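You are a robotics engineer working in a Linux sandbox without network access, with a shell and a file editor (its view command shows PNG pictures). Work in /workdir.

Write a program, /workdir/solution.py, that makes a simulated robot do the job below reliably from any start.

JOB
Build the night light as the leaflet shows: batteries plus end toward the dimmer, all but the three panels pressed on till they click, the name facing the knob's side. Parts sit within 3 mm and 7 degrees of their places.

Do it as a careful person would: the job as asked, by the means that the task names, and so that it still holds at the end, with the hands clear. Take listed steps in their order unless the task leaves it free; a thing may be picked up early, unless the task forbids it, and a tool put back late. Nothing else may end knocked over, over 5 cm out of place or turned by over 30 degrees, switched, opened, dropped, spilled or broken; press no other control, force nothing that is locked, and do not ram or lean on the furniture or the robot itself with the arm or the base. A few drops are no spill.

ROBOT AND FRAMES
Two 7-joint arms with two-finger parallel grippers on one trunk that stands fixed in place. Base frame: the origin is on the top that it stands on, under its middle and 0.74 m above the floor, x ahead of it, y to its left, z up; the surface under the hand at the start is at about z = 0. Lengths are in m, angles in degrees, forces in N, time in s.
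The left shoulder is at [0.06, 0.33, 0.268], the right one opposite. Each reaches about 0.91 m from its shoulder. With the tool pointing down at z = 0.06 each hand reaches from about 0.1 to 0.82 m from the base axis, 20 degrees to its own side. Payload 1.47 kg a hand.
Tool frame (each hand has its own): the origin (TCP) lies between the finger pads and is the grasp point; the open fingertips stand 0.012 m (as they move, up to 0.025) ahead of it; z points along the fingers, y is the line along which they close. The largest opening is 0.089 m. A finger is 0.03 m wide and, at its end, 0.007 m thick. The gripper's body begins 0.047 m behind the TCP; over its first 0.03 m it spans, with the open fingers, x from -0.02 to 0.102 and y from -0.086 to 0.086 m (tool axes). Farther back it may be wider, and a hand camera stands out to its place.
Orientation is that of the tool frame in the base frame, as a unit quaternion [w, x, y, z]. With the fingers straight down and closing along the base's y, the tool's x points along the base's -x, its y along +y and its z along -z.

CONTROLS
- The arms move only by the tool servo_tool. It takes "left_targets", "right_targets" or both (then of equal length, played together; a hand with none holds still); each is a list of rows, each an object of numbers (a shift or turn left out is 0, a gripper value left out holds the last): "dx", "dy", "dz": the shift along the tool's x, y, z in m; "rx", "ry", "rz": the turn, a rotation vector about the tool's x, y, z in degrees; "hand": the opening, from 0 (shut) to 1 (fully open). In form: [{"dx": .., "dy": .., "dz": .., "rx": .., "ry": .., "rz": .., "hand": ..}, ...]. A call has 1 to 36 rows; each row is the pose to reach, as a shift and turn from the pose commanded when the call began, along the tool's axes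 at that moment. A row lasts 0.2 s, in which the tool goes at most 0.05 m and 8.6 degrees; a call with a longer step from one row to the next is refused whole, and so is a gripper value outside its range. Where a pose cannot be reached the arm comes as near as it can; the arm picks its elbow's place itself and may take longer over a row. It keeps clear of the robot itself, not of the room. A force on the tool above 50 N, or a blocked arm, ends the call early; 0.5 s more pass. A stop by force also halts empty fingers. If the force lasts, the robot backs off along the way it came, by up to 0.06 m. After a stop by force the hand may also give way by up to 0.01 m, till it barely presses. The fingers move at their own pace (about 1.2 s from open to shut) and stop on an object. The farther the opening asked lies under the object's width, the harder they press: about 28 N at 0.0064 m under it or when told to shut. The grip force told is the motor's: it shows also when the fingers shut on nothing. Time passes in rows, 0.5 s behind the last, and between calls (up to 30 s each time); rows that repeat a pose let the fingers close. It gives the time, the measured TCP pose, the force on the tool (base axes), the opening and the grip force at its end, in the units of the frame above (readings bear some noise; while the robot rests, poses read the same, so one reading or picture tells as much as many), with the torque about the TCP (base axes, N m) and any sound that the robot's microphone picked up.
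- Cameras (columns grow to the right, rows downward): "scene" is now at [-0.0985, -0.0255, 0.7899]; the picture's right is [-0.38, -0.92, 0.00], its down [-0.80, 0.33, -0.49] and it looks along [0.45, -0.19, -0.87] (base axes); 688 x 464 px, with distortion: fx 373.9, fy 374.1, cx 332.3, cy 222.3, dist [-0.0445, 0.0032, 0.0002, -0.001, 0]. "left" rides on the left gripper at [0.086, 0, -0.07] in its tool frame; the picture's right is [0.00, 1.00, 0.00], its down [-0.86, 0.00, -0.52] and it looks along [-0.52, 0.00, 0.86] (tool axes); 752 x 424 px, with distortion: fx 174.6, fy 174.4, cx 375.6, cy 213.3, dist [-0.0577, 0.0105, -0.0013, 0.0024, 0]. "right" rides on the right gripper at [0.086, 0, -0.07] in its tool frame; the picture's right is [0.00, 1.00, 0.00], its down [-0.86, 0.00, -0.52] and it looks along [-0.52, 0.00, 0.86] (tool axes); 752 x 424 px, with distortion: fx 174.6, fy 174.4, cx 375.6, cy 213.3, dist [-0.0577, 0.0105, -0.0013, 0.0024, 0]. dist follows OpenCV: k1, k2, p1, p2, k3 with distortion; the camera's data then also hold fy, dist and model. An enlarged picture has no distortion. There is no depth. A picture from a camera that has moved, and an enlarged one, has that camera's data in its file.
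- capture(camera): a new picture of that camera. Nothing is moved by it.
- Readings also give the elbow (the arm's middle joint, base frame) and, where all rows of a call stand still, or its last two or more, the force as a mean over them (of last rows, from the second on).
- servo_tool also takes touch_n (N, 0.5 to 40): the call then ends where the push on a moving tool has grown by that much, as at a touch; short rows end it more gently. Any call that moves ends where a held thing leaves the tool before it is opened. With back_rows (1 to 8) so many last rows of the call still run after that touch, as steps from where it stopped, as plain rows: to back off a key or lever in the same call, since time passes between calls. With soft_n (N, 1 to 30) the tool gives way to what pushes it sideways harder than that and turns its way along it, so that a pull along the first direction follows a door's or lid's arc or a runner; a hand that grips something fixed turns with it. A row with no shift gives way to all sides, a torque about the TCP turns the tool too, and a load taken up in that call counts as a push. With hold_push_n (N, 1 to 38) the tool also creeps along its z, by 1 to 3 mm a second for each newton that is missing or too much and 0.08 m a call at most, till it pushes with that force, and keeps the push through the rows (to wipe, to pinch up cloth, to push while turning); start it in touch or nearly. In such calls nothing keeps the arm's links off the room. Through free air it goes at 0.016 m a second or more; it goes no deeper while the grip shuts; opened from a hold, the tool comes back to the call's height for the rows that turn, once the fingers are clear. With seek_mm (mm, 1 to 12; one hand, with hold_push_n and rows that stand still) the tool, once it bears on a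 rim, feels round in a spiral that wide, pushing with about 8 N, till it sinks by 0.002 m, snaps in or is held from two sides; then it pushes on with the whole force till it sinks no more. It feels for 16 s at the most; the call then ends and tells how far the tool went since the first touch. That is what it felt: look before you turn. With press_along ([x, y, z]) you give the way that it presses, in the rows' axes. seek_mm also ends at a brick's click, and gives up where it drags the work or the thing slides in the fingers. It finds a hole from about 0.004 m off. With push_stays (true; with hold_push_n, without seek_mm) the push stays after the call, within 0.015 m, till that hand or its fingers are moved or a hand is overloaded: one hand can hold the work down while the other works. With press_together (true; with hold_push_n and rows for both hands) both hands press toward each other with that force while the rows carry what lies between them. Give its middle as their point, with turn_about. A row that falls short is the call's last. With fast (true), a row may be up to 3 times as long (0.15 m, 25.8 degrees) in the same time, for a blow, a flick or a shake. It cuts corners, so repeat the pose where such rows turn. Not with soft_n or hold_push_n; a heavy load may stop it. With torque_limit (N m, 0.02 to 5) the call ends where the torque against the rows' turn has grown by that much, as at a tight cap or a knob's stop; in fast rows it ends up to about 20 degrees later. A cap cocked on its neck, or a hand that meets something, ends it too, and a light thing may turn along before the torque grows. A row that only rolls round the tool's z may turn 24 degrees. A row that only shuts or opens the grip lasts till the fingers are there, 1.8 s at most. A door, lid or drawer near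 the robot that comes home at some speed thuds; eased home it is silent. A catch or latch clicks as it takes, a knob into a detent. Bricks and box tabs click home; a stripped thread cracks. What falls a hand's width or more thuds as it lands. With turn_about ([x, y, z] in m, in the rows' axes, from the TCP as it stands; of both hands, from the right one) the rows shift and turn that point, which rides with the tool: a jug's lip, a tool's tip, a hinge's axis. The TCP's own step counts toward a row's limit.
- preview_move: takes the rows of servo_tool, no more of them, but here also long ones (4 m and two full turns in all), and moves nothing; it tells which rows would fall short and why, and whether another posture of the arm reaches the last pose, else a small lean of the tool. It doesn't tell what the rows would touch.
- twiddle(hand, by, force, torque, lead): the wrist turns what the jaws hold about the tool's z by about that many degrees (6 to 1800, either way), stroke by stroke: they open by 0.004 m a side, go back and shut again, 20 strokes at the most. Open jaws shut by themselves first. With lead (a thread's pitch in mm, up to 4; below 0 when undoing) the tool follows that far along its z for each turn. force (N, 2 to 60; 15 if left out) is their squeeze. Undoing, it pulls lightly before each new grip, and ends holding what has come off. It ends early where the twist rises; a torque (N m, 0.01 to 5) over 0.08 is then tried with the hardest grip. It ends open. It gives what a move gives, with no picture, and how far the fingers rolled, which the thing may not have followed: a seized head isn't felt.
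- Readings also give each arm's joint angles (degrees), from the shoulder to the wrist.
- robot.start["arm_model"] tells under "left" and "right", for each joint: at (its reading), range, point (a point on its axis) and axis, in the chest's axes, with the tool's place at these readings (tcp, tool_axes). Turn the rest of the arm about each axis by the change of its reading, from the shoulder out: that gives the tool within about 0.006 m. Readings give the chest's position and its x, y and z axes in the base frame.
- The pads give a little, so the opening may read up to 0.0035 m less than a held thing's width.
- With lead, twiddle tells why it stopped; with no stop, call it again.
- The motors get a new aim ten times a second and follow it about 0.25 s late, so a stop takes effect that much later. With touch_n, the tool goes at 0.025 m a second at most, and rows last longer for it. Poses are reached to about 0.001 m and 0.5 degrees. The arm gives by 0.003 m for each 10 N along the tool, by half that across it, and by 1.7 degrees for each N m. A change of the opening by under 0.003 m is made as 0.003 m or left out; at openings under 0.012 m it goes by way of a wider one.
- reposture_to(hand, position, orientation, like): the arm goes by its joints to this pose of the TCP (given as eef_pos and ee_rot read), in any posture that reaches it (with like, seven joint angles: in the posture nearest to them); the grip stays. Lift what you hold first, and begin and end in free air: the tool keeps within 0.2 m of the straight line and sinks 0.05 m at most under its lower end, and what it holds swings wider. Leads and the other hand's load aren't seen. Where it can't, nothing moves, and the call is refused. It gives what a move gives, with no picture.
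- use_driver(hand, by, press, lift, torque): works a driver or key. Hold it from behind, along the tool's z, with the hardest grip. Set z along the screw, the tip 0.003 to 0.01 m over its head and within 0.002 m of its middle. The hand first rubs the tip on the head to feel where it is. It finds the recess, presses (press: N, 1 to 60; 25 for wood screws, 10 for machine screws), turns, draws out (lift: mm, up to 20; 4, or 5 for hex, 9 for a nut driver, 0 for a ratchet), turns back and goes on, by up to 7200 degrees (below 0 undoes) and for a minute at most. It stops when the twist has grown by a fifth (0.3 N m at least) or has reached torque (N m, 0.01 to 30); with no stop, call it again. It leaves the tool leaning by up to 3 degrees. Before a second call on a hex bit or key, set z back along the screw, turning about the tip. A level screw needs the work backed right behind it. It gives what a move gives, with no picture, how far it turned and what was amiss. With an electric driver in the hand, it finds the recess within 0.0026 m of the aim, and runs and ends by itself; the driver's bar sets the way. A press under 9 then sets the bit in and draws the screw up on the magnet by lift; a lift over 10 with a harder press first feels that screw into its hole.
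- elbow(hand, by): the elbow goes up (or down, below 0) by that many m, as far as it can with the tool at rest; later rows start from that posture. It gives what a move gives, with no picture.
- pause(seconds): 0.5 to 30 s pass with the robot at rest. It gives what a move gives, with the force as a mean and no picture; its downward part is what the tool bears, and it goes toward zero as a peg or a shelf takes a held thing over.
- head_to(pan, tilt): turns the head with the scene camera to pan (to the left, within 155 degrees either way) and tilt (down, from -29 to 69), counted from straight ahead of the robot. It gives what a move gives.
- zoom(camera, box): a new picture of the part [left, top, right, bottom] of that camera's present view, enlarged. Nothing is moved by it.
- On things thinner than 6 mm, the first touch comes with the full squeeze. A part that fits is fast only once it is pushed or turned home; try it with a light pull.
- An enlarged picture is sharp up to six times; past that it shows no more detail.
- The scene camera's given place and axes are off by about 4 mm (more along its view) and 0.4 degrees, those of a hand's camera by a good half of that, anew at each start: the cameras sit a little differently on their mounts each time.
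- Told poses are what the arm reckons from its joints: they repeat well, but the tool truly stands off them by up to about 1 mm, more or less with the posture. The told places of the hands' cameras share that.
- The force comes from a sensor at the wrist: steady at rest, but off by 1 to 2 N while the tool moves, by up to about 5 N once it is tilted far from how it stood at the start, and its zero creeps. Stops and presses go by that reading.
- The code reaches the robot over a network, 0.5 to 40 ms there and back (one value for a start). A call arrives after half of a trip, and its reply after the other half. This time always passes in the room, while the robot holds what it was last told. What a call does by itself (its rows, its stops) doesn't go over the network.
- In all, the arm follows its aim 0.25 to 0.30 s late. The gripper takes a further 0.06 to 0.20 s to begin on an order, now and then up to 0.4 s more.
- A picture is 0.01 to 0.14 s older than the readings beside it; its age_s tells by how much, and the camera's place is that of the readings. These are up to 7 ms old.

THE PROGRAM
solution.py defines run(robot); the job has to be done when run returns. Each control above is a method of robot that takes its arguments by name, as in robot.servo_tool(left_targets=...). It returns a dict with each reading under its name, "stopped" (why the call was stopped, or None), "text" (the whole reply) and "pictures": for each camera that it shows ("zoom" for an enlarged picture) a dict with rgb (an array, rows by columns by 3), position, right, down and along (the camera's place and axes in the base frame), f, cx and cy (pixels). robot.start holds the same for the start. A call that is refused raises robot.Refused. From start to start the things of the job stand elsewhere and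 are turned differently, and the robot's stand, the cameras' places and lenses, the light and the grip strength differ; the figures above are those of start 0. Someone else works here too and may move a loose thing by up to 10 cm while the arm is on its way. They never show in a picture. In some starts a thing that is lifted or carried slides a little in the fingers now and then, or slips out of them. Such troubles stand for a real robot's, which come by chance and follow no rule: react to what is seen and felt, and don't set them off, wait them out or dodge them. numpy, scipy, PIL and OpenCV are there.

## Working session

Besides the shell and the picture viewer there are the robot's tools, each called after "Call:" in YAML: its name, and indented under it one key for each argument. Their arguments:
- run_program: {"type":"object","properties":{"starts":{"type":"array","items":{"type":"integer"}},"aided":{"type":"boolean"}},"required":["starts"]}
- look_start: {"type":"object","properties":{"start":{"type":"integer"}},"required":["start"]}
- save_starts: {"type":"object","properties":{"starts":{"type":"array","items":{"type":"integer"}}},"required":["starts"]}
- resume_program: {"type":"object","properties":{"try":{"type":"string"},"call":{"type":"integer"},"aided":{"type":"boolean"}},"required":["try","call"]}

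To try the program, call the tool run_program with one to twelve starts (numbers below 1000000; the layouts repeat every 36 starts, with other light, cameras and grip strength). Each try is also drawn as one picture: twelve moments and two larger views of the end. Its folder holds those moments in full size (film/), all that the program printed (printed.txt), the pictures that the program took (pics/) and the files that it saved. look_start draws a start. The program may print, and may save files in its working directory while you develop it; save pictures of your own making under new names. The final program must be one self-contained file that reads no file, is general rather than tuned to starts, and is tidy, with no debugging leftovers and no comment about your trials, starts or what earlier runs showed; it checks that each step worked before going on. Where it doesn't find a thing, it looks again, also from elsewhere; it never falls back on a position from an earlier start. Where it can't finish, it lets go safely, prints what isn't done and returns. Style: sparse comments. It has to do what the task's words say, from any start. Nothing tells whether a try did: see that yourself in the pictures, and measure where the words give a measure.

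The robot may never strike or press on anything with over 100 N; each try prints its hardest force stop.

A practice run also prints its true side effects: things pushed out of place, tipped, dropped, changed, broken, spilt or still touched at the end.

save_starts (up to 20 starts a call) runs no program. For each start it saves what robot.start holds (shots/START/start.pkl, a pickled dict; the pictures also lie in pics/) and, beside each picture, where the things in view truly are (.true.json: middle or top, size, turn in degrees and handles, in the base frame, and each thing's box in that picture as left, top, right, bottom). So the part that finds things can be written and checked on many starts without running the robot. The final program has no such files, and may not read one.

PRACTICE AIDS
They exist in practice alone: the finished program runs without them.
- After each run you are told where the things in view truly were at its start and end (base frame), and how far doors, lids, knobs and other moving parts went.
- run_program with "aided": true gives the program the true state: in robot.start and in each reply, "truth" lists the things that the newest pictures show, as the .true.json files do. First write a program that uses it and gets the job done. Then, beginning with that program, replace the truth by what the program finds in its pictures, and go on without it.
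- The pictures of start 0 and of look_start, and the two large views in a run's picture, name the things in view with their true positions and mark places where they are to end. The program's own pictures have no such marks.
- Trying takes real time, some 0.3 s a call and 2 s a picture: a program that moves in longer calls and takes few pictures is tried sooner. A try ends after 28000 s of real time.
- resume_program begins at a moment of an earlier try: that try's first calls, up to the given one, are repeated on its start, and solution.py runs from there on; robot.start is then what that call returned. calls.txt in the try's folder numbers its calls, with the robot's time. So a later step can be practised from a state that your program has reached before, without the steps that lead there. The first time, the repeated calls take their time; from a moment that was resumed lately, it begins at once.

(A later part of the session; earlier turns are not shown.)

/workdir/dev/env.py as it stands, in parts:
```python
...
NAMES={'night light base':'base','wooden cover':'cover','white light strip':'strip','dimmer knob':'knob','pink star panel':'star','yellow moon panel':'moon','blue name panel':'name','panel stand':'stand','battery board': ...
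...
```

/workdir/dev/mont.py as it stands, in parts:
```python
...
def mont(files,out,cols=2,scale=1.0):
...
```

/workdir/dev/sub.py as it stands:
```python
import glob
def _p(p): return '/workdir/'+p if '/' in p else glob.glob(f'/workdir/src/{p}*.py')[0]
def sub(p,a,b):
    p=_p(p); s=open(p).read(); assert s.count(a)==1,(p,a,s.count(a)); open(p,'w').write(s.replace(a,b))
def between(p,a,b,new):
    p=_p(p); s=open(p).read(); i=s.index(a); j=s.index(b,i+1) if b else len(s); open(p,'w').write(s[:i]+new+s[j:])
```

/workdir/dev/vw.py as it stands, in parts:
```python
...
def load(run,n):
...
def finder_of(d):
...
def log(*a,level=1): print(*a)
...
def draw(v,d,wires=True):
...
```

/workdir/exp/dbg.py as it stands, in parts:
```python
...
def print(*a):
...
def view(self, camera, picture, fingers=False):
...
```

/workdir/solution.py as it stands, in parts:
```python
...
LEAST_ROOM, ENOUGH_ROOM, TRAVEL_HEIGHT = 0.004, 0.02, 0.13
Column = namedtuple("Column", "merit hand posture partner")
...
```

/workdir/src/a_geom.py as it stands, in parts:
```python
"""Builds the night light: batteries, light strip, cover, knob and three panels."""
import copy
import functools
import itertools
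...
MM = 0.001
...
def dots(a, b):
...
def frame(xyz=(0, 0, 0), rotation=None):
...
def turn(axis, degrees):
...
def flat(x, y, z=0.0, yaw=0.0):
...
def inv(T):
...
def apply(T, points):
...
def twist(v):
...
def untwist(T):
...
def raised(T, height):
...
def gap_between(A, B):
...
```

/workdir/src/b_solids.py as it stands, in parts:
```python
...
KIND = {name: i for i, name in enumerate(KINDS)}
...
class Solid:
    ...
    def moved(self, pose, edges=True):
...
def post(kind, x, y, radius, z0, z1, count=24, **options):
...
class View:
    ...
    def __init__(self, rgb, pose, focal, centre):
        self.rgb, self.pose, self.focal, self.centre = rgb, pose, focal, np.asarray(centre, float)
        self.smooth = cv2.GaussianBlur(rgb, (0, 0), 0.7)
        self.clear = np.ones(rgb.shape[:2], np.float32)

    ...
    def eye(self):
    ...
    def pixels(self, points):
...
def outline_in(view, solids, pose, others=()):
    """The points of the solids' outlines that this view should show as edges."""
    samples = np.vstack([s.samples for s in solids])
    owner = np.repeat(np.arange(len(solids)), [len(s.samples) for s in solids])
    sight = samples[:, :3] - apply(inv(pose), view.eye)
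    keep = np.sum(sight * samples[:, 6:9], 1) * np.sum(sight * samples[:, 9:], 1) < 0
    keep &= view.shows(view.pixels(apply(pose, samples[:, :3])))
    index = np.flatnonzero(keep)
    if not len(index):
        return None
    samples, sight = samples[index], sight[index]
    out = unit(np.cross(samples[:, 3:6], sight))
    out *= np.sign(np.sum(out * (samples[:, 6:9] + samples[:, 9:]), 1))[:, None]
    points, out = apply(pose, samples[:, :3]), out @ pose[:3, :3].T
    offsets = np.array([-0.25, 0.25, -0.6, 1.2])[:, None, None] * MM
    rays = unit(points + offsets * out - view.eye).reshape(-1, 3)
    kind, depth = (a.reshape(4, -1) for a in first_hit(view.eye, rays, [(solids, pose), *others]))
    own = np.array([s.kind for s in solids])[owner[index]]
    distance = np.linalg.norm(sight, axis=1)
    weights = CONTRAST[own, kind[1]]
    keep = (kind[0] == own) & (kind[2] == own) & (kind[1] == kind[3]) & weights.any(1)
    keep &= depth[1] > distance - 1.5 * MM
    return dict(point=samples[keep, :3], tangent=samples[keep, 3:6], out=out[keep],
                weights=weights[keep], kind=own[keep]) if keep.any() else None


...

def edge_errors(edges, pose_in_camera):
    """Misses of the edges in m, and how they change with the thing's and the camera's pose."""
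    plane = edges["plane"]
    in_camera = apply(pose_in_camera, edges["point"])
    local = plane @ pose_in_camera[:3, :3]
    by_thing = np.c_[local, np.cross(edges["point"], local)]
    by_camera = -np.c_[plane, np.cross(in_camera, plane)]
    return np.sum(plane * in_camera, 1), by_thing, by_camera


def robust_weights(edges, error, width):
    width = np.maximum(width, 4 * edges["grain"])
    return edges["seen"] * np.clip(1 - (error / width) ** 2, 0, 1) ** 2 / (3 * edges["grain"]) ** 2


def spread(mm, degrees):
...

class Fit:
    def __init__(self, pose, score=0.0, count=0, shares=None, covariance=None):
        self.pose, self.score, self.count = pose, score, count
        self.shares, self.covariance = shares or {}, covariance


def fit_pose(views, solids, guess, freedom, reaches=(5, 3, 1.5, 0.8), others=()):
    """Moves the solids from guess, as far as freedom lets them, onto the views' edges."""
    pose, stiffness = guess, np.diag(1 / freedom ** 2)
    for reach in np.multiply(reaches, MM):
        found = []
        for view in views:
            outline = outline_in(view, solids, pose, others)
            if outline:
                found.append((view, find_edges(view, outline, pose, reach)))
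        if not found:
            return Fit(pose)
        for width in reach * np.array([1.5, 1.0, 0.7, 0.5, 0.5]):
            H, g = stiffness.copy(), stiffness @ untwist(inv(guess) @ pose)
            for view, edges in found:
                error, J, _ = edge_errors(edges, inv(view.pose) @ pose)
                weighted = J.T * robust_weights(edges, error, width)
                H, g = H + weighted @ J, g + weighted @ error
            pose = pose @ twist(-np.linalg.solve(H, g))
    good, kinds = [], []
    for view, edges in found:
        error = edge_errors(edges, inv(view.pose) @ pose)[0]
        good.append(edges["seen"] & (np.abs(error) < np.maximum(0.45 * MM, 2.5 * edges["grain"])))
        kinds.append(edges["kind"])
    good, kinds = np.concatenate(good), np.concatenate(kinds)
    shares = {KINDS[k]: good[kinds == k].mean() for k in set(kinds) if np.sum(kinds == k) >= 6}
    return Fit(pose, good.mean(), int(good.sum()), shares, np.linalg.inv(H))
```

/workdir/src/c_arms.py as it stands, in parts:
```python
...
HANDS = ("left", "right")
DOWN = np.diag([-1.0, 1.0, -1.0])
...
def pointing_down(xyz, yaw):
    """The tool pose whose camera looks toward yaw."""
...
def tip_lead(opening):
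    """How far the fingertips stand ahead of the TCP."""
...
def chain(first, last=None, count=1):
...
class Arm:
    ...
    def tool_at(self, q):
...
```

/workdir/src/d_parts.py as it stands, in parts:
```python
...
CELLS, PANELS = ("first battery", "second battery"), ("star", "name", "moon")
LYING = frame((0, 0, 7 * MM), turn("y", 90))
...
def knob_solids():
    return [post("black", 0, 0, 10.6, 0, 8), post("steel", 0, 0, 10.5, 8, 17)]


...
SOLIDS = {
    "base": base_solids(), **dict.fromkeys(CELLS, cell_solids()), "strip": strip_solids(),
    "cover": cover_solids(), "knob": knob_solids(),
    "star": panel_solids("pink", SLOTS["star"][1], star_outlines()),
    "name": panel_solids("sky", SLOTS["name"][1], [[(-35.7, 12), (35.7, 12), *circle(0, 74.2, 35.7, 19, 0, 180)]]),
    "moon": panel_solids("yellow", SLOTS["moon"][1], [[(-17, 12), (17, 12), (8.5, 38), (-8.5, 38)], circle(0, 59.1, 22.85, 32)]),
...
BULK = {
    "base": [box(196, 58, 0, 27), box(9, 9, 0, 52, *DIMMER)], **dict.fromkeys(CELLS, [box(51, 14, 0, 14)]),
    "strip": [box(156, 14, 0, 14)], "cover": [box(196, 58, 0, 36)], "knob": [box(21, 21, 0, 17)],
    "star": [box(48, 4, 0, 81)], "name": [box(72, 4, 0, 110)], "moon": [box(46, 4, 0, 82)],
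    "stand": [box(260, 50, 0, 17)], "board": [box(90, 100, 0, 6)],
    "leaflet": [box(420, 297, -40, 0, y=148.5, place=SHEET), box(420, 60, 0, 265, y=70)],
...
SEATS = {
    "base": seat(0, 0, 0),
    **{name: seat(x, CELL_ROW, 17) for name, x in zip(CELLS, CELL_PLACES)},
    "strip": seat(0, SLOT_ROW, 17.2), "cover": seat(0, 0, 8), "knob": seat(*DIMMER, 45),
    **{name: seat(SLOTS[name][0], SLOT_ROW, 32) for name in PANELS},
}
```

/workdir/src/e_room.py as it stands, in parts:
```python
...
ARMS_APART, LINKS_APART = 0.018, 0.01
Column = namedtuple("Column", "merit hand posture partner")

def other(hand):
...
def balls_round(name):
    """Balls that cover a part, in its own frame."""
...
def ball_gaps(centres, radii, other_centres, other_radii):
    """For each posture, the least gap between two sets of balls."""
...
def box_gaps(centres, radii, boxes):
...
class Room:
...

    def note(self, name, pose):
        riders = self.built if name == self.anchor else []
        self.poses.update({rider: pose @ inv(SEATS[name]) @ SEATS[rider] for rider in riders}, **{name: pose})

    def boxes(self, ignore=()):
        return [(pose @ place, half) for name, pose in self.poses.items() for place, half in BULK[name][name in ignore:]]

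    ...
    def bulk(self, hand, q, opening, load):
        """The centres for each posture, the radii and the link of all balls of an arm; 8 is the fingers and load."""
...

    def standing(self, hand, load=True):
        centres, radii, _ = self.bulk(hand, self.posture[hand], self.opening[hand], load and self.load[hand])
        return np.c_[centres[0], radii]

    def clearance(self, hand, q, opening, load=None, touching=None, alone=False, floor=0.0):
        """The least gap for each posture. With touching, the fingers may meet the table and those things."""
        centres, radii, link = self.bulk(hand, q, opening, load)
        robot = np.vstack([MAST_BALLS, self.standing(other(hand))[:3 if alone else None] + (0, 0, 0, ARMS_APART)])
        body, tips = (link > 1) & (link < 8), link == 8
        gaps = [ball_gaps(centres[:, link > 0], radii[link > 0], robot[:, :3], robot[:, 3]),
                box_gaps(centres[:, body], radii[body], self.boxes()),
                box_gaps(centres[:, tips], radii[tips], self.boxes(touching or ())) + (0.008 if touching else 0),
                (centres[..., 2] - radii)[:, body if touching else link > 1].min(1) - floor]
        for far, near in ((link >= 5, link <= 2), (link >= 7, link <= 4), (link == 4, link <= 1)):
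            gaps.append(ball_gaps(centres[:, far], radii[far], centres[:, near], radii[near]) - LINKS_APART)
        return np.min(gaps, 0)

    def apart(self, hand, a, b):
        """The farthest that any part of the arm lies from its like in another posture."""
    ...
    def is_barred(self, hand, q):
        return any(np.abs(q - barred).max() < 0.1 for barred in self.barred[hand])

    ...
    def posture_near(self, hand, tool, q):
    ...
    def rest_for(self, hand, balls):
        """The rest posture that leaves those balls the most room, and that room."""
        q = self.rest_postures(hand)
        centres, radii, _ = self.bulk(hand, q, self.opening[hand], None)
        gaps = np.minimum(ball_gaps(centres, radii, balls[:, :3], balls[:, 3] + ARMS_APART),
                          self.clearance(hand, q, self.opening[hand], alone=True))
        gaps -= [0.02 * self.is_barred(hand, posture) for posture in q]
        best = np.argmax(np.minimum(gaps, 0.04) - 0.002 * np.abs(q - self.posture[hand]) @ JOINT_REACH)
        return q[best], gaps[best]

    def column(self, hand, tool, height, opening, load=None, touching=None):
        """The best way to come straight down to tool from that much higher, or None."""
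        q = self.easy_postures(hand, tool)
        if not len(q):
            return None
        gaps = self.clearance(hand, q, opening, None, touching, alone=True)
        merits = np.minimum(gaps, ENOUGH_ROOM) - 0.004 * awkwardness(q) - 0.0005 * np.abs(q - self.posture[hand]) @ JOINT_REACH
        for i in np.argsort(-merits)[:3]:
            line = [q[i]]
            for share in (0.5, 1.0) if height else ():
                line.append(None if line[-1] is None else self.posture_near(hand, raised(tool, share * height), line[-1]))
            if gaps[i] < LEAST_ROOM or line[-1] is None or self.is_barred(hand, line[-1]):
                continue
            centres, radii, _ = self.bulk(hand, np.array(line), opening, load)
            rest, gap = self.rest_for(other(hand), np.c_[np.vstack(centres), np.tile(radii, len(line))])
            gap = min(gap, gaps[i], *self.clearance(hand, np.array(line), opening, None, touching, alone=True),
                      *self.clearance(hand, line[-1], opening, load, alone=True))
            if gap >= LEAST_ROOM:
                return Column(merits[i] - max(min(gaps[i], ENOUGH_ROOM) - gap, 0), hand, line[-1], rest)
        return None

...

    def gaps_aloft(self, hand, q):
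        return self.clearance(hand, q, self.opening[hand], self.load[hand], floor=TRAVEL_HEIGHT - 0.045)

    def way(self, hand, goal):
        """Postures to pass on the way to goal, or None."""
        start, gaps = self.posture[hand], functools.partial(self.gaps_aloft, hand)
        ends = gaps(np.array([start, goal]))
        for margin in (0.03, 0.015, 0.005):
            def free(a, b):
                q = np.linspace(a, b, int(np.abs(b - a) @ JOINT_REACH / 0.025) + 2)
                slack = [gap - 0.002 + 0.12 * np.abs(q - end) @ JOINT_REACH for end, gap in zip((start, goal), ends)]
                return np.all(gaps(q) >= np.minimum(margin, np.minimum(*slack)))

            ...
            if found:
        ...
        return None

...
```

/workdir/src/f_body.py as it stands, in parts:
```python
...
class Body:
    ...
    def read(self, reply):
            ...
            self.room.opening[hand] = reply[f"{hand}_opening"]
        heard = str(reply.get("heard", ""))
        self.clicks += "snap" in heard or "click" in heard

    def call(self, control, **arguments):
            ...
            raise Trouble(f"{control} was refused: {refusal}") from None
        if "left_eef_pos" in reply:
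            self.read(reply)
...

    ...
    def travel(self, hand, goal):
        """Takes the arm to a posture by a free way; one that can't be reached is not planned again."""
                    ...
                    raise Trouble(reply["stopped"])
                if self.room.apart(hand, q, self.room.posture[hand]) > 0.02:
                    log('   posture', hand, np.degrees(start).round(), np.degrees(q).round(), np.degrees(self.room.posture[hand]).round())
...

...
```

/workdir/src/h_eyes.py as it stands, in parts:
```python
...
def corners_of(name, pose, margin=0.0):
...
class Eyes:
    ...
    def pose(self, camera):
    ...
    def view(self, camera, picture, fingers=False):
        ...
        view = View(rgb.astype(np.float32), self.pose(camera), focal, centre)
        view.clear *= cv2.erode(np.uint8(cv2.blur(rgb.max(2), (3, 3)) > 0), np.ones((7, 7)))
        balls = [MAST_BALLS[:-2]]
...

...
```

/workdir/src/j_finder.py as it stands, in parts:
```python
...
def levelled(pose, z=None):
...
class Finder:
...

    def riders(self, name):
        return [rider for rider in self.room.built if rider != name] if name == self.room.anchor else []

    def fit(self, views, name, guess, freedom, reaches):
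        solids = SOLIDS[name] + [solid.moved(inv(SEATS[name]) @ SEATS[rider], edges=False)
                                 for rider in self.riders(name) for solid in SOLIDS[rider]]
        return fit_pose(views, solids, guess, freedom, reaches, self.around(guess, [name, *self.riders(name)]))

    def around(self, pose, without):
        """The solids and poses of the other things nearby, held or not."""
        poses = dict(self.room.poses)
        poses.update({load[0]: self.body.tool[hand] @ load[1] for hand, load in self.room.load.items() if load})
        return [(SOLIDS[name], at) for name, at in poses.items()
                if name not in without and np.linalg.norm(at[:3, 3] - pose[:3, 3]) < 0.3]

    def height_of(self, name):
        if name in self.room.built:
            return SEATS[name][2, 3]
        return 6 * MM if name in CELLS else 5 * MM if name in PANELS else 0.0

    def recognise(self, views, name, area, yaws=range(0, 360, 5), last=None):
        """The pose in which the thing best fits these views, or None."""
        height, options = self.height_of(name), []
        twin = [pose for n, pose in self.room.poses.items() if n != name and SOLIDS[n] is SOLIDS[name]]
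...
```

```bash
cd /workdir/dev; cat > t15.py <<'E'
from vw import *
import re,env
env.log=lambda *a,**k:None
HALF = {'base': 0, 'cover': 18, 'strip': 6.8, 'knob': 8.5, 'star': 41, 'moon': 41, 'name': 55, **dict.fromkeys(CELLS, 7)}
def terr(d,name,pose):
    T=[t for t in d['truth'] if NAMES.get(t['name'], CELLS[0] if t['name']=='battery' else None)==(CELLS[0] if name in CELLS else name)]
    mid=apply(pose,[0,0,HALF[name]*MM]); t=min(T,key=lambda t:np.linalg.norm(t['centre']-mid)); return (mid-t['centre'])@levelled(pose)[:3,:3]*1e3,t['tilt']
def loadviews(pat,want):
    for R in sorted(glob.glob(f'/workdir/runs/{pat}')):
        run=R.split('/')[-1]; first={}
        for m in re.finditer(r'\[\d+/(\d+)\] +(grip|load) (.*?) ?[\d.]+( \d+ \[|\n)',open(R+'/log.txt').read()):
            if m[2]=='grip': first=None; continue
            n=int(m[1]); v,d=load(run,n); h=d['camera']; name,L=d['load'][h]
            if first is None: first=L
            if name in want: yield run,n,v,d,h,name,first
if __name__=='__main__':
  for run,n,v,d,h,name,L in loadviews('019*',sys.argv[1:]):
    F=finder_of(d); tool=d['tool'][h]; solids=[s.moved(L,s.kind!=KIND['hole']) for s in SOLIDS[name]]; out=[]
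    for s in (0,2,4,6,8):
        g=raised(tool,-s*MM); f=fit_pose([v],solids,g,spread((1,.25,.15),(.3,1.5,.3)),(3,1.5,.8),F.around(tool,[name])); out.append(f'{f.score:.2f}/{f.count}')
    e,t=terr(d,name,tool@L); print(run[9:],n,name[:5],'pick-geometry err',e.round(1),t,*out)
E
python3 t15.py cover moon knob
```

```text
0 33 cover pick-geometry err [ 0.2  0.4 -0.4] 0 0.96/66 0.79/69 0.43/51 0.28/39 0.21/32
0 33 cover pick-geometry err [ 0.2  0.4 -0.4] 0 0.96/66 0.79/69 0.43/51 0.28/39 0.21/32
0 35 cover pick-geometry err [ 0.5 -0.3 -0.8] 0 0.90/52 0.76/56 0.39/42 0.24/32 0.16/24
0 35 cover pick-geometry err [ 0.5 -0.3 -0.8] 0 0.90/52 0.76/56 0.39/42 0.24/32 0.16/24
0 39 knob pick-geometry err [-0.1 -0.2 -0.4] 0 1.00/13 1.00/13 1.00/13 0.69/9 0.00/0
0 39 knob pick-geometry err [-0.1 -0.2 -0.4] 0 1.00/13 1.00/13 1.00/13 0.69/9 0.00/0
0 41 knob pick-geometry err [-0.  -0.3 -0. ] 0 0.95/18 0.90/18 0.81/17 0.45/10 0.00/0
0 41 knob pick-geometry err [-0.  -0.3 -0. ] 0 0.95/18 0.90/18 0.81/17 0.45/10 0.00/0
0 53 moon pick-geometry err [-0.6  0.1 -0.6] 0 0.96/50 0.94/51 0.91/49 0.88/50 0.86/49
0 53 moon pick-geometry err [-0.6  0.1 -0.6] 0 0.96/50 0.94/51 0.91/49 0.88/50 0.86/49
0 55 moon pick-geometry err [-1.2  0.3  0.1] 1 0.95/40 0.93/40 0.91/40 0.88/42 0.84/42
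0 55 moon pick-geometry err [-1.2  0.3  0.1] 1 0.95/40 0.93/40 0.91/40 0.88/42 0.84/42
1 34 cover pick-geometry err [-0.1 -0.6  0.3] 0 1.00/128 1.00/126 0.72/92 0.62/80 0.39/51
1 34 cover pick-geometry err [-0.1 -0.6  0.3] 0 1.00/128 1.00/126 0.72/92 0.62/80 0.39/51
1 36 cover pick-geometry err [-0.3  1.   0.2] 1 0.97/100 0.99/100 0.71/73 0.37/38 0.33/34
1 36 cover pick-geometry err [-0.3  1.   0.2] 1 0.97/100 0.99/100 0.71/73 0.37/38 0.33/34
1 40 knob pick-geometry err [0.1 0.7 0.1] 0 0.91/21 0.88/21 0.67/16 0.04/1 0.04/1
1 40 knob pick-geometry err [0.1 0.7 0.1] 0 0.91/21 0.88/21 0.67/16 0.04/1 0.04/1
1 42 knob pick-geometry err [0.4 1.2 0.1] 2 0.90/9 0.92/11 0.92/11 0.00/0 0.05/1
1 42 knob pick-geometry err [0.4 1.2 0.1] 2 0.90/9 0.92/11 0.92/11 0.00/0 0.05/1
1 54 moon pick-geometry err [-0.6 -0.2  0. ] 0 0.85/33 0.92/36 0.85/35 0.82/33 0.75/30
1 54 moon pick-geometry err [-0.6 -0.2  0. ] 0 0.85/33 0.92/36 0.85/35 0.82/33 0.75/30
1 56 moon pick-geometry err [-0.3 -0.2  0.1] 1 0.94/47 0.96/50 0.92/49 0.88/46 0.82/41
1 56 moon pick-geometry err [-0.3 -0.2  0.1] 1 0.94/47 0.96/50 0.92/49 0.88/46 0.82/41
10 38 cover pick-geometry err [-0.7  0.2 -0.2] 0 1.00/53 0.98/53 0.80/44 0.62/35 0.47/27
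10 38 cover pick-geometry err [-0.7  0.2 -0.2] 0 1.00/53 0.98/53 0.80/44 0.62/35 0.47/27
10 41 cover pick-geometry err [ 0.9  0.  -0.6] 0 0.62/61 0.59/64 0.47/52 0.33/41 0.28/36
10 41 cover pick-geometry err [ 0.9  0.  -0.6] 0 0.62/61 0.59/64 0.47/52 0.33/41 0.28/36
10 43 cover pick-geometry err [ 1.4 -1.  -0.4] 0 0.76/65 0.77/81 0.46/56 0.37/47 0.28/37
10 43 cover pick-geometry err [ 1.4 -1.  -0.4] 0 0.76/65 0.77/81 0.46/56 0.37/47 0.28/37
10 44 cover pick-geometry err [ 0.7 -0.6  2.8] 0 0.67/41 0.69/66 0.99/106 0.64/82 0.38/50
10 44 cover pick-geometry err [ 0.7 -0.6  2.8] 0 0.67/41 0.69/66 0.99/106 0.64/82 0.38/50
10 46 cover pick-geometry err [ 0.4 -1.   3.4] 0 0.52/43 0.69/74 0.98/110 0.74/90 0.52/69
10 46 cover pick-geometry err [ 0.4 -1.   3.4] 0 0.52/43 0.69/74 0.98/110 0.74/90 0.52/69
10 70 knob pick-geometry err [ 0.2 -0.3 -3.4] 0 0.90/19 0.86/18 0.75/15 0.58/11 0.47/9
10 70 knob pick-geometry err [ 0.2 -0.3 -3.4] 0 0.90/19 0.86/18 0.75/15 0.58/11 0.47/9
2 33 cover pick-geometry err [ 0.2  0.3 -0.4] 0 0.98/58 0.94/60 0.43/47 0.28/37 0.23/31
2 33 cover pick-geometry err [ 0.2  0.3 -0.4] 0 0.98/58 0.94/60 0.43/47 0.28/37 0.23/31
2 35 cover pick-geometry err [ 0.2 -0.4 -0.1] 0 0.98/44 0.89/42 0.30/32 0.23/26 0.17/20
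2 35 cover pick-geometry err [ 0.2 -0.4 -0.1] 0 0.98/44 0.89/42 0.30/32 0.23/26 0.17/20
2 39 knob pick-geometry err [ 0.1  0.  -0.4] 0 0.95/19 0.86/19 0.82/18 0.64/14 0.05/1
2 39 knob pick-geometry err [ 0.1  0.  -0.4] 0 0.95/19 0.86/19 0.82/18 0.64/14 0.05/1
2 41 knob pick-geometry err [0.4 0.1 0.4] 1 0.86/18 0.82/18 0.77/17 0.64/14 0.05/1
2 41 knob pick-geometry err [0.4 0.1 0.4] 1 0.86/18 0.82/18 0.77/17 0.64/14 0.05/1
2 42 knob pick-geometry err [ 0.2 -0.4 -0.1] 1 0.83/15 0.79/15 0.84/16 0.60/12 0.05/1
2 42 knob pick-geometry err [ 0.2 -0.4 -0.1] 1 0.83/15 0.79/15 0.84/16 0.60/12 0.05/1
2 54 moon pick-geometry err [-0.1  0.4  0. ] 0 0.78/29 0.79/30 0.85/34 0.82/33 0.82/32
2 54 moon pick-geometry err [-0.1  0.4  0. ] 0 0.78/29 0.79/30 0.85/34 0.82/33 0.82/32
2 56 moon pick-geometry err [-0.1  0.3  0. ] 0 0.94/17 0.94/15 0.94/15 0.80/12 0.79/11
2 56 moon pick-geometry err [-0.1  0.3  0. ] 0 0.94/17 0.94/15 0.94/15 0.80/12 0.79/11
3 33 cover pick-geometry err [ 0.1 -0.4 -0.5] 0 0.97/64 0.65/66 0.41/51 0.31/41 0.26/35
3 33 cover pick-geometry err [ 0.1 -0.4 -0.5] 0 0.97/64 0.65/66 0.41/51 0.31/41 0.26/35
3 35 cover pick-geometry err [ 0.3 -0.  -0.5] 1 0.97/62 0.67/63 0.42/49 0.31/39 0.24/32
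3 35 cover pick-geometry err [ 0.3 -0.  -0.5] 1 0.97/62 0.67/63 0.42/49 0.31/39 0.24/32
3 43 knob pick-geometry err [-0.6  0.1 -0.2] 0 0.95/21 0.95/21 0.91/20 0.64/14 0.05/1
3 43 knob pick-geometry err [-0.6  0.1 -0.2] 0 0.95/21 0.95/21 0.91/20 0.64/14 0.05/1
3 45 knob pick-geometry err [ 0.5 -0.3 -0. ] 0 0.90/19 0.86/19 0.74/17 0.55/12 0.00/0
3 45 knob pick-geometry err [ 0.5 -0.3 -0. ] 0 0.90/19 0.86/19 0.74/17 0.55/12 0.00/0
4 33 cover pick-geometry err [-1.  -0.2 -1.2] 0 1.00/67 0.99/67 0.68/50 0.35/39 0.26/31
4 33 cover pick-geometry err [-1.  -0.2 -1.2] 0 1.00/67 0.99/67 0.68/50 0.35/39 0.26/31
4 35 cover pick-geometry err [-0.4  0.1 -0.3] 0 0.99/67 0.94/67 0.67/50 0.33/39 0.23/31
4 35 cover pick-geometry err [-0.4  0.1 -0.3] 0 0.99/67 0.94/67 0.67/50 0.33/39 0.23/31
4 39 knob pick-geometry err [-0.5 -0.3  0.1] 0 0.59/16 0.85/22 0.89/24 0.16/5 0.15/5
4 39 knob pick-geometry err [-0.5 -0.3  0.1] 0 0.59/16 0.85/22 0.89/24 0.16/5 0.15/5
4 41 knob pick-geometry err [-0.7 -0.  -0.4] 3 0.69/20 0.93/28 0.81/26 0.13/4 0.00/0
4 41 knob pick-geometry err [-0.7 -0.  -0.4] 3 0.69/20 0.93/28 0.81/26 0.13/4 0.00/0
4 53 moon pick-geometry err [-1.3  0.1 -0.5] 0 0.86/24 0.77/23 0.70/21 0.65/20 0.47/16
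4 53 moon pick-geometry err [-1.3  0.1 -0.5] 0 0.86/24 0.77/23 0.70/21 0.65/20 0.47/16
4 55 moon pick-geometry err [-0.9 -0.3  5.7] 0 0.95/39 0.95/42 0.98/46 1.00/51 0.95/53
4 55 moon pick-geometry err [-0.9 -0.3  5.7] 0 0.95/39 0.95/42 0.98/46 1.00/51 0.95/53
4 56 moon pick-geometry err [-0.4 -0.1  5.8] 0 0.95/41 0.95/41 0.98/44 0.98/45 0.94/44
4 56 moon pick-geometry err [-0.4 -0.1  5.8] 0 0.95/41 0.95/41 0.98/44 0.98/45 0.94/44
4 57 moon pick-geometry err [-0.9  0.2  5. ] 2 0.98/54 0.98/54 0.98/56 1.00/58 0.95/56
4 57 moon pick-geometry err [-0.9  0.2  5. ] 2 0.98/54 0.98/54 0.98/56 1.00/58 0.95/56
4 59 moon pick-geometry err [-1.3 -0.3  4.9] 1 0.90/47 0.94/48 0.98/52 0.98/50 0.94/48
4 59 moon pick-geometry err [-1.3 -0.3  4.9] 1 0.90/47 0.94/48 0.98/52 0.98/50 0.94/48
4 60 moon pick-geometry err [-1.2 -0.2  5.3] 2 0.89/40 0.93/42 0.98/46 0.98/46 0.96/46
4 60 moon pick-geometry err [-1.2 -0.2  5.3] 2 0.89/40 0.93/42 0.98/46 0.98/46 0.96/46
4 61 moon pick-geometry err [-1.2 -0.9  5.2] 1 0.95/55 0.95/54 0.82/37 0.95/40 0.88/38
4 61 moon pick-geometry err [-1.2 -0.9  5.2] 1 0.95/55 0.95/54 0.82/37 0.95/40 0.88/38
4 63 moon pick-geometry err [-0.9 -0.4  5.5] 0 0.93/43 0.93/41 0.96/44 0.96/44 0.91/42
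4 63 moon pick-geometry err [-0.9 -0.4  5.5] 0 0.93/43 0.93/41 0.96/44 0.96/44 0.91/42
4 64 moon pick-geometry err [-0.7  0.1  5.2] 1 0.96/54 0.98/51 0.98/54 0.98/50 0.94/47
4 64 moon pick-geometry err [-0.7  0.1  5.2] 1 0.96/54 0.98/51 0.98/54 0.98/50 0.94/47
4 65 moon pick-geometry err [-1.  -0.4  4.9] 1 0.96/52 0.98/54 0.98/56 1.00/58 0.95/55
4 65 moon pick-geometry err [-1.  -0.4  4.9] 1 0.96/52 0.98/54 0.98/56 1.00/58 0.95/55
4 67 moon pick-geometry err [-0.9 -0.3  4.9] 1 0.93/40 0.95/42 0.96/46 0.96/47 0.92/44
4 67 moon pick-geometry err [-0.9 -0.3  4.9] 1 0.93/40 0.95/42 0.96/46 0.96/47 0.92/44
4 68 moon pick-geometry err [-0.6  0.2  5.3] 1 0.98/51 0.98/51 0.98/53 0.98/52 0.94/49
4 68 moon pick-geometry err [-0.6  0.2  5.3] 1 0.98/51 0.98/51 0.98/53 0.98/52 0.94/49
5 37 cover pick-geometry err [-1.3  0.5 -0.7] 0 1.00/62 0.57/62 0.47/54 0.32/42 0.27/36
5 37 cover pick-geometry err [-1.3  0.5 -0.7] 0 1.00/62 0.57/62 0.47/54 0.32/42 0.27/36
5 39 cover pick-geometry err [-0.7  0.4 -0.2] 1 0.98/40 0.53/41 0.36/36 0.19/22 0.14/16
5 39 cover pick-geometry err [-0.7  0.4 -0.2] 1 0.98/40 0.53/41 0.36/36 0.19/22 0.14/16
5 43 knob pick-geometry err [-0.1  0.3  0.1] 0 0.90/19 0.86/19 0.70/16 0.12/3 0.12/3
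5 43 knob pick-geometry err [-0.1  0.3  0.1] 0 0.90/19 0.86/19 0.70/16 0.12/3 0.12/3
5 45 knob pick-geometry err [-0.5  0.1  0.1] 1 0.82/18 0.82/18 0.82/18 0.45/10 0.10/2
5 45 knob pick-geometry err [-0.5  0.1  0.1] 1 0.82/18 0.82/18 0.82/18 0.45/10 0.10/2
5 57 moon pick-geometry err [-1.2 -0.  -0. ] 0 0.94/49 0.94/49 0.89/49 0.87/48 0.85/47
5 57 moon pick-geometry err [-1.2 -0.  -0. ] 0 0.94/49 0.94/49 0.89/49 0.87/48 0.85/47
5 59 moon pick-geometry err [-1.   0.2  0.3] 0 0.96/46 0.95/42 0.89/39 0.86/36 0.82/33
5 59 moon pick-geometry err [-1.   0.2  0.3] 0 0.96/46 0.95/42 0.89/39 0.86/36 0.82/33
7 34 cover pick-geometry err [-1.2 -0.6  4. ] 4 1.00/43 0.76/34 0.42/21 0.39/20 0.32/18
7 34 cover pick-geometry err [-1.2 -0.6  4. ] 4 1.00/43 0.76/34 0.42/21 0.39/20 0.32/18
7 36 cover pick-geometry err [-1.2 -0.1  3.8] 0 0.96/102 0.80/86 0.31/34 0.23/25 0.30/33
7 36 cover pick-geometry err [-1.2 -0.1  3.8] 0 0.96/102 0.80/86 0.31/34 0.23/25 0.30/33
7 38 cover pick-geometry err [-0.9  0.6  4.3] 0 0.97/101 0.84/87 0.27/29 0.23/25 0.35/39
7 38 cover pick-geometry err [-0.9  0.6  4.3] 0 0.97/101 0.84/87 0.27/29 0.23/25 0.35/39
7 40 cover pick-geometry err [-0.6 -0.2  3.5] 0 0.96/100 0.84/87 0.25/27 0.23/25 0.32/35
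7 40 cover pick-geometry err [-0.6 -0.2  3.5] 0 0.96/100 0.84/87 0.25/27 0.23/25 0.32/35
```

```bash
cd /workdir/dev; cat > t16.py <<'E'
from vw import *
ims=[]
for run,n in (('019_start10',59),('019_start10',48),('019_start10',69),('019_start4',39),('019_start2',38),('019_start1',39)):
    v,d=load(run,n); T=[t for t in d['truth'] if 'knob' in t['name']][0]; d['poses']['knob']=flat(*T['centre'][:2],T['centre'][2]-.0085)
    if d['load'][d['camera']]: d['poses'].pop('knob')
    p=v.pixels(np.array(T['centre'])); r=.03*v.focal/np.linalg.norm(T['centre']-v.eye); M=np.float32([[150/r,0,150-p[0]*150/r],[0,150/r,150-p[1]*150/r]])
    ims+=[np.vstack([cv2.warpAffine(draw(v,d,w),M,(300,300),flags=2) for w in (0,1)])]
mont(ims,'/workdir/pics/m.png',6,.85)
E
python3 t16.py
```

```text
(no output)
```

View /workdir/pics/m.png

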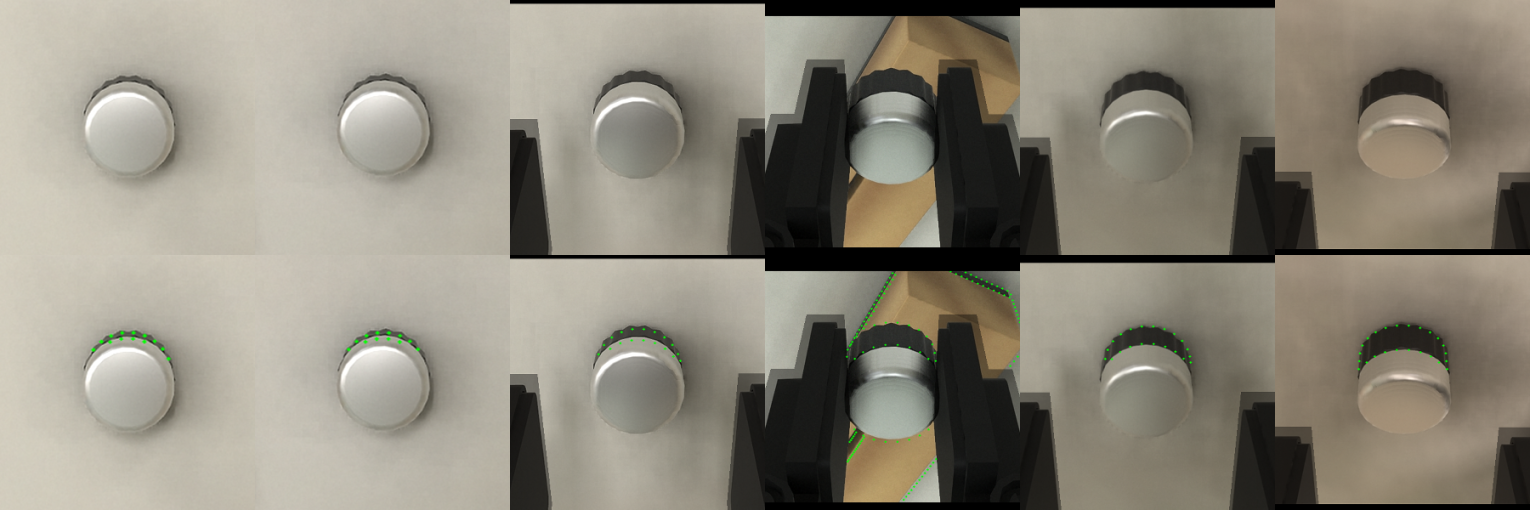

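```bash
cd /workdir; cp -r src /tmp/src_019; cat > src/i_plans.py <<'E'


# ---------------------------------------------------------------- choosing grasps

# In mm: width between the pads, openings to come and to let go with, height of the fingertips on the part,
# how far over its seat it first meets the night light, and how far at most it rests if it went in right.
Handling = namedtuple("Handling", "width entry release tips meets rests")
HANDLING = {
    **dict.fromkeys(CELLS, Handling(14, 26, 20, 4, 9.5, 8)), "strip": Handling(14, 28, 19, 7.7, 5.5, 3.4),
    "cover": Handling(58, 76, 70, 18, 5, 2.9), "knob": Handling(21, 36, 29, 4, 7, 5.3),
    "star": Handling(4, 20, 14, 51, 12, 9), "name": Handling(4, 20, 14, 78, 12, 9), "moon": Handling(4, 20, 14, 52, 12, 9),
}
# In mm: how high up a fallen panel is taken by its edges, and its width there.
EDGE_HOLDS = {"star": (44, 28), "moon": (59, 45.7), "name": (78, 71.4)}
Grasp = namedtuple("Grasp", "cost pose width entry release")
Put = namedtuple("Put", "merit column twin")
Plan = namedtuple("Plan", "merit grasp column")


def top_grasps(name):
    part = HANDLING[name]
    offsets = {"strip": (0, 25, -25, 50, -50), "cover": (0, 30, -30, 60, -60)}.get(name, (0,))
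    tilts = (0,) if name in CELLS else (0, 15, -15, 30, -30)
    rolls = (0, 12, -12, 24, -24) if name in CELLS else (0,)
    yaws = range(0, 360, 30) if name == "knob" else (0, 180)
    for offset, yaw, tilt, roll in itertools.product(offsets, yaws, tilts, rolls):
        tips = part.tips + (13 * np.sin(np.radians(abs(tilt))) if name in ("strip", "knob") else 0)
        axis = 7 if name in CELLS else tips
        pivot = pointing_down((offset * MM, 0, axis * MM), yaw) @ frame(rotation=turn("y", tilt) @ turn("x", roll))
        cost = (abs(offset) / 15 + abs(tilt) / (2 if name == "strip" else 5) + abs(roll) / 4) * MM
        yield Grasp(cost, pivot @ frame((0, 0, (axis - tips) * MM - tip_lead(part.width * MM))), *np.multiply(part[:3], MM))


def corner_grasps(name, pose):
    """Slanted grasps across a fallen part's x, by the fingers' corners, so that a quarter turn stands it up."""
    up = 1 if pose[2, 1] > 0 else -1
    tilts = (45, 35, 55, 135, 125) if name == "knob" else (45, 35, 55, 70, 90)
    for tilt, camera_side in itertools.product(tilts, (1, -1)):
        if name == "knob":
            reach = 1 + 29 * np.sin(np.radians(tilt))
            depth, height, width = 10.3, reach if tilt < 90 else 17 - reach, 21.3
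        else:
            depth, (height, width) = 2.2, EDGE_HOLDS[name]
        spin = turn("x", -up * tilt) @ turn("z", -90 * up * camera_side) @ DOWN
        corner = (14.3 * MM * (-camera_side if tilt <= 90 else camera_side), 0, tip_lead(width * MM) - 0.9 * MM)
        tool = frame(np.array([0, -up * depth, height]) * MM, spin) @ frame(np.negative(corner))
        yield Grasp(abs(tilt % 90.1 - 45) / 8 * MM, tool, *np.array([width, width + 12, width + 7]) * MM)


def grasps(name, pose):
    """Ways to hold a part that lies like that, cheapest first. Their poses are the tool's in the part's frame."""
    toppled = pose[2, 2] < 0.8 and name in (*PANELS, "knob")
    return sorted(corner_grasps(name, pose) if toppled else top_grasps(name), key=lambda grasp: grasp.cost)


def twins(name, pose):
    """The poses in which a part looks and works the same."""
    if name in CELLS:
        return [pose @ LYING @ flat(0, 0, 0, roll) @ inv(LYING) for roll in range(-24, 25, 12)]
    return [pose @ flat(0, 0, 0, yaw) for yaw in range(0, 360, {"knob": 30, "strip": 180}.get(name, 360))]


def climb(name, pose):
    """How far a part has to be raised from there to travel."""
    return max(TRAVEL_HEIGHT - corners_of(name, pose)[:, 2].min(), 0.04)


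def best_of(options):
    return max(filter(None, options), key=lambda option: option[0], default=None)


class Planner:
    def __init__(self, room):
        self.room = room

    def column(self, name, pose, hand, grasp, opening, touching):
        tool = pose @ grasp.pose
        if tool[2, 2] > -0.5:
            return None
        with self.room.without(name):
            return self.room.column(hand, tool, climb(name, pose), opening, (name, inv(grasp.pose)), touching)

    def to_pick(self, name, pose, hand, grasp):
        on_base = np.all(np.abs(apply(inv(self.room.poses["base"]), pose[:3, 3])[:2]) < (0.098, 0.029))
        touching = self.room.built if on_base and pose[2, 2] > 0.8 else [holder_of(name, pose)]
        return self.column(name, pose, hand, grasp, grasp.entry, touching)

    def to_put(self, name, pose, hand, grasp):
        """The best column for putting the part there with level jaws, and the twin pose that goes with it."""
        columns = [(self.column(name, twin, hand, grasp, grasp.release, self.room.built), inv(pose) @ twin)
                   for twin in twins(name, pose) if abs((twin @ grasp.pose)[2, 1]) < 0.1]
        return best_of(Put(column.merit, column, twin) for column, twin in columns if column)

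    def to_carry(self, name, start, goal):
        best = None
        for grasp in grasps(name, start):
            if best and best.merit > ENOUGH_ROOM - 0.005 - grasp.cost:
                break
            for hand in HANDS:
                pick = self.to_pick(name, start, hand, grasp)
                put = pick and (not best or pick.merit - grasp.cost > best.merit) and self.to_put(name, goal, hand, grasp)
                best = best_of([best, put and Plan(min(pick.merit, put.merit) - grasp.cost, grasp, pick)])
        return best

    def free_places(self, name, pose):
        """Free places on the table for a part that is now turned like pose, the roomiest first."""
        flat_down = tipped(90 if pose[2, 1] > 0 else -90, 2)
        rests = [flat_down] if name in PANELS else [np.eye(4), tipped(90, 11)] if name == "knob" else [np.eye(4)]
        balls = balls_round(name)
        for rest in rests:
            places = np.array([flat(x, y, 0, yaw) @ rest for x in np.arange(0.2, 0.46, 0.04)
                               for y in np.arange(-0.42, 0.3, 0.04) for yaw in range(0, 360, 30)])
            with self.room.without(name):
                gaps = box_gaps(np.array([apply(place, balls[:, :3]) for place in places]), balls[:, 3], self.room.boxes())
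            merits = np.minimum(gaps, 0.06) - 0.05 * np.linalg.norm(places[:, :2, 3] - (0.3, 0), axis=1)
            yield from (places[i] for i in np.argsort(-merits)[:280:7] if gaps[i] > 0.015)

    def stopovers(self, name, pose):
        """Free places from which the part can be carried to its seat."""
        return (place for place in self.free_places(name, pose) if self.to_carry(name, place, self.room.seat(name)))

    def to_fetch(self, name):
        """A plan to carry the part to its seat, or else to a stopover."""
        start = self.room.poses[name]
        goals = itertools.chain([self.room.seat(name)], self.stopovers(name, start))
        return next(filter(None, (self.to_carry(name, start, goal) for goal in goals)), None)

    def to_press(self, name):
        """A plan for pressing on the part's top with the shut fingertips."""
        top, seat, best = 2 * BULK[name][0][1][2], self.room.seat(name), None
        for roll in (0, 12, -12, 24, -24):
            cost = abs(roll) / 3 * MM
            if best and best.merit > ENOUGH_ROOM - 0.005 - cost:
                break
            for yaw, hand in itertools.product(range(0, 360, 30 if name in ("knob", "cover") else 180), HANDS):
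                edge = pointing_down((0, 0, top), yaw) @ frame(rotation=turn("x", roll))
                tool = edge @ frame((0, -0.006 * np.sign(roll), -tip_lead(0)))
                column = self.room.column(hand, seat @ tool, climb(name, seat) - top, 0.0, touching=self.room.built)
                best = best_of([best, column and Plan(column.merit - cost, Grasp(cost, tool, 0, 0, 0), column)])
        return best
E
cd dev; python3 - <<'E'
from sub import *
sub('a','import copy\n','import contextlib\nimport copy\n')
sub('d','''    return [post("black", 0, 0, 10.6, 0, 8), post("steel", 0, 0, 10.5, 8, 17)]''','''    return [post("black", 0, 0, 10.7, 0, 8, 36, pitch=1.5), post("steel", 0, 0, 10.5, 8, 17, 36)]''')
s=open('/workdir/src/d_parts.py').read()+'''

def tipped(degrees, height):
    return frame((0, 0, height * MM), turn("x", degrees))


# How each thing stands when it is laid out, and roughly how it may come to lie when it falls.
STANDING = {**dict.fromkeys(SOLIDS, [tipped(0, 0)]), **dict.fromkeys(CELLS, [tipped(0, 6), tipped(0, 0)]),
            **dict.fromkeys(PANELS, [tipped(0, 5)])}
FALLEN = {
    **dict.fromkeys([*CELLS, "strip", "cover"], [tipped(0, 10), tipped(0, 22)]),
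    **dict.fromkeys(PANELS, [tipped(*lie) for lie in ((-90, 2), (-90, 19), (-90, 46), (-75, 2), (-105, 20), (-50, 2), (-125, 46))]),
    "knob": [tipped(90, 11), tipped(180, 17), tipped(0, 16), tipped(0, 44)],
}


def stands(name, pose):
    return pose[2, 2] > 0.9999 and any(abs(pose[2, 3] - rest[2, 3]) < 0.5 * MM for rest in STANDING[name])


def holder_of(name, pose):
    """The board or stand that the part is in, if any."""
    if not stands(name, pose) or pose[2, 3] < MM:
        return None
    return "board" if name in CELLS else "stand"
'''
open('/workdir/src/d_parts.py','w').write(s)
between('e','    def note(','    def boxes(','''    def riders(self, name):
        """What moves along with a thing: the rest of the night light, or a holder and all in it."""
        if name == self.anchor:
            return [rider for rider in self.built if rider != name]
        holder = name in self.poses and holder_of(name, self.poses[name])
        return [rider for rider, pose in self.poses.items() if holder and rider != name and holder in (rider, holder_of(rider, pose))]

    def note(self, name, pose):
        if name == self.anchor:
            self.poses.update({rider: pose @ inv(SEATS[name]) @ SEATS[rider] for rider in self.riders(name)})
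        elif self.riders(name) and holder_of(name, pose) and gap_between(pose, self.poses[name])[1] < 30:
            move = pose @ inv(self.poses[name])
            self.poses.update({rider: move @ self.poses[rider] for rider in self.riders(name)})
        self.poses[name] = pose

    @contextlib.contextmanager
    def without(self, name):
        known = self.poses
        self.poses = {rest: pose for rest, pose in known.items() if rest != name}
        yield
        self.poses = known

''')
sub('e','"merit hand posture partner"','"merit hand posture balls"')
between('e','    def standing(','    def clearance(','''    def swept(self, hand, q, opening, load):
        centres, radii, _ = self.bulk(hand, q, opening, load)
        return np.c_[np.vstack(centres), np.tile(radii, len(centres))]

    def standing(self, hand, load=True):
        return self.swept(hand, self.posture[hand], self.opening[hand], load and self.load[hand])

''')
sub('e','.max() < 0.1 for barred','.max() < 0.2 for barred')
between('e','        centres, radii, _ = self.bulk(hand, q, self.opening[hand], None)\n        gaps = np.minimum(','        gaps -=','''        centres, radii, _ = self.bulk(hand, q, self.opening[hand], self.load[hand])
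        gaps = np.minimum(ball_gaps(centres, radii, balls[:, :3], balls[:, 3] + ARMS_APART),
                          self.clearance(hand, q, self.opening[hand], self.load[hand], alone=True))
''')
between('e','            centres, radii, _ = self.bulk(hand, np.array(line)','    def gaps_aloft','''            line = np.array(line)
            balls = self.swept(hand, line, opening, load)
            gap = min(self.rest_for(other(hand), balls)[1], *self.clearance(hand, line[-1], opening, load, alone=True),
                      *self.clearance(hand, line, opening, None, touching, alone=True))
            if gap >= LEAST_ROOM:
                return Column(merits[i] - max(min(gaps[i], ENOUGH_ROOM) - gap, 0), hand, line[-1], balls)
        return None

    def straight(self, hand, *tools):
        """The least gap on straight lines from where the tool is through tools."""
        line, here = [self.posture[hand]], self.arms[hand].tool_at(self.posture[hand])[0]
        for start, end in zip((here, *tools), tools):
            for share in (1 / 3, 2 / 3, 1):
                line.append(self.posture_near(hand, start @ twist(share * untwist(inv(start) @ end)), line[-1]))
                if line[-1] is None:
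                    return -1.0
        return self.clearance(hand, np.array(line[1:]), self.opening[hand], self.load[hand]).min()

''')
sub('e','''        for margin in (0.03, 0.015, 0.005):''','''        for margin in (0.03, 0.015, 0.005) if ends[1] > 0 else ():''')
sub('f','''        heard = str(reply.get("heard", ""))
        self.clicks += "snap" in heard or "click" in heard
''','')
sub('f','''        if "left_eef_pos" in reply:''','''        heard = str(reply.get("heard", ""))
        self.clicks += "snap" in heard or "click" in heard
        if "left_eef_pos" in reply:''')
sub('f','''                if self.room.apart(hand, q, self.room.posture[hand]) > 0.02:''','''                if self.room.apart(hand, q, self.room.posture[hand]) > 0.04:''')
sub('h','''        view.clear *= cv2.erode(''','''        view.rough = camera not in HANDS
        view.clear *= cv2.erode(''')
sub('b','''        self.clear = np.ones(rgb.shape[:2], np.float32)''','''        self.clear, self.rough = np.ones(rgb.shape[:2], np.float32), False''')
between('b','class Fit:','def fit_pose','''Fit = namedtuple("Fit", "pose score count")


''')
sub('b','return Fit(pose)\n','return Fit(pose, 0.0, 0)\n')
between('b','    good, kinds = [], []',None,'''    good = np.concatenate([edges["seen"] & (np.abs(edge_errors(edges, inv(view.pose) @ pose)[0])
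                                            < np.maximum(0.45 * MM, 2.5 * edges["grain"])) for view, edges in found])
    return Fit(pose, good.mean(), int(good.sum()))
''')
between('b','def edge_errors','def robust_weights','''def edge_errors(edges, pose_in_camera):
    """Misses of the edges in m, and how they change with the thing's pose."""
    local = edges["plane"] @ pose_in_camera[:3, :3]
    return dots(edges["plane"], apply(pose_in_camera, edges["point"])), np.c_[local, np.cross(edges["point"], local)]


''')
sub('b','error, J, _ = edge_errors','error, J = edge_errors')
sub('b','''out=out[keep],
                weights=weights[keep], kind=own[keep]) if keep.any() else None''','''out=out[keep],
                weights=weights[keep]) if keep.any() else None''')
E
```

```text
(no output)
```

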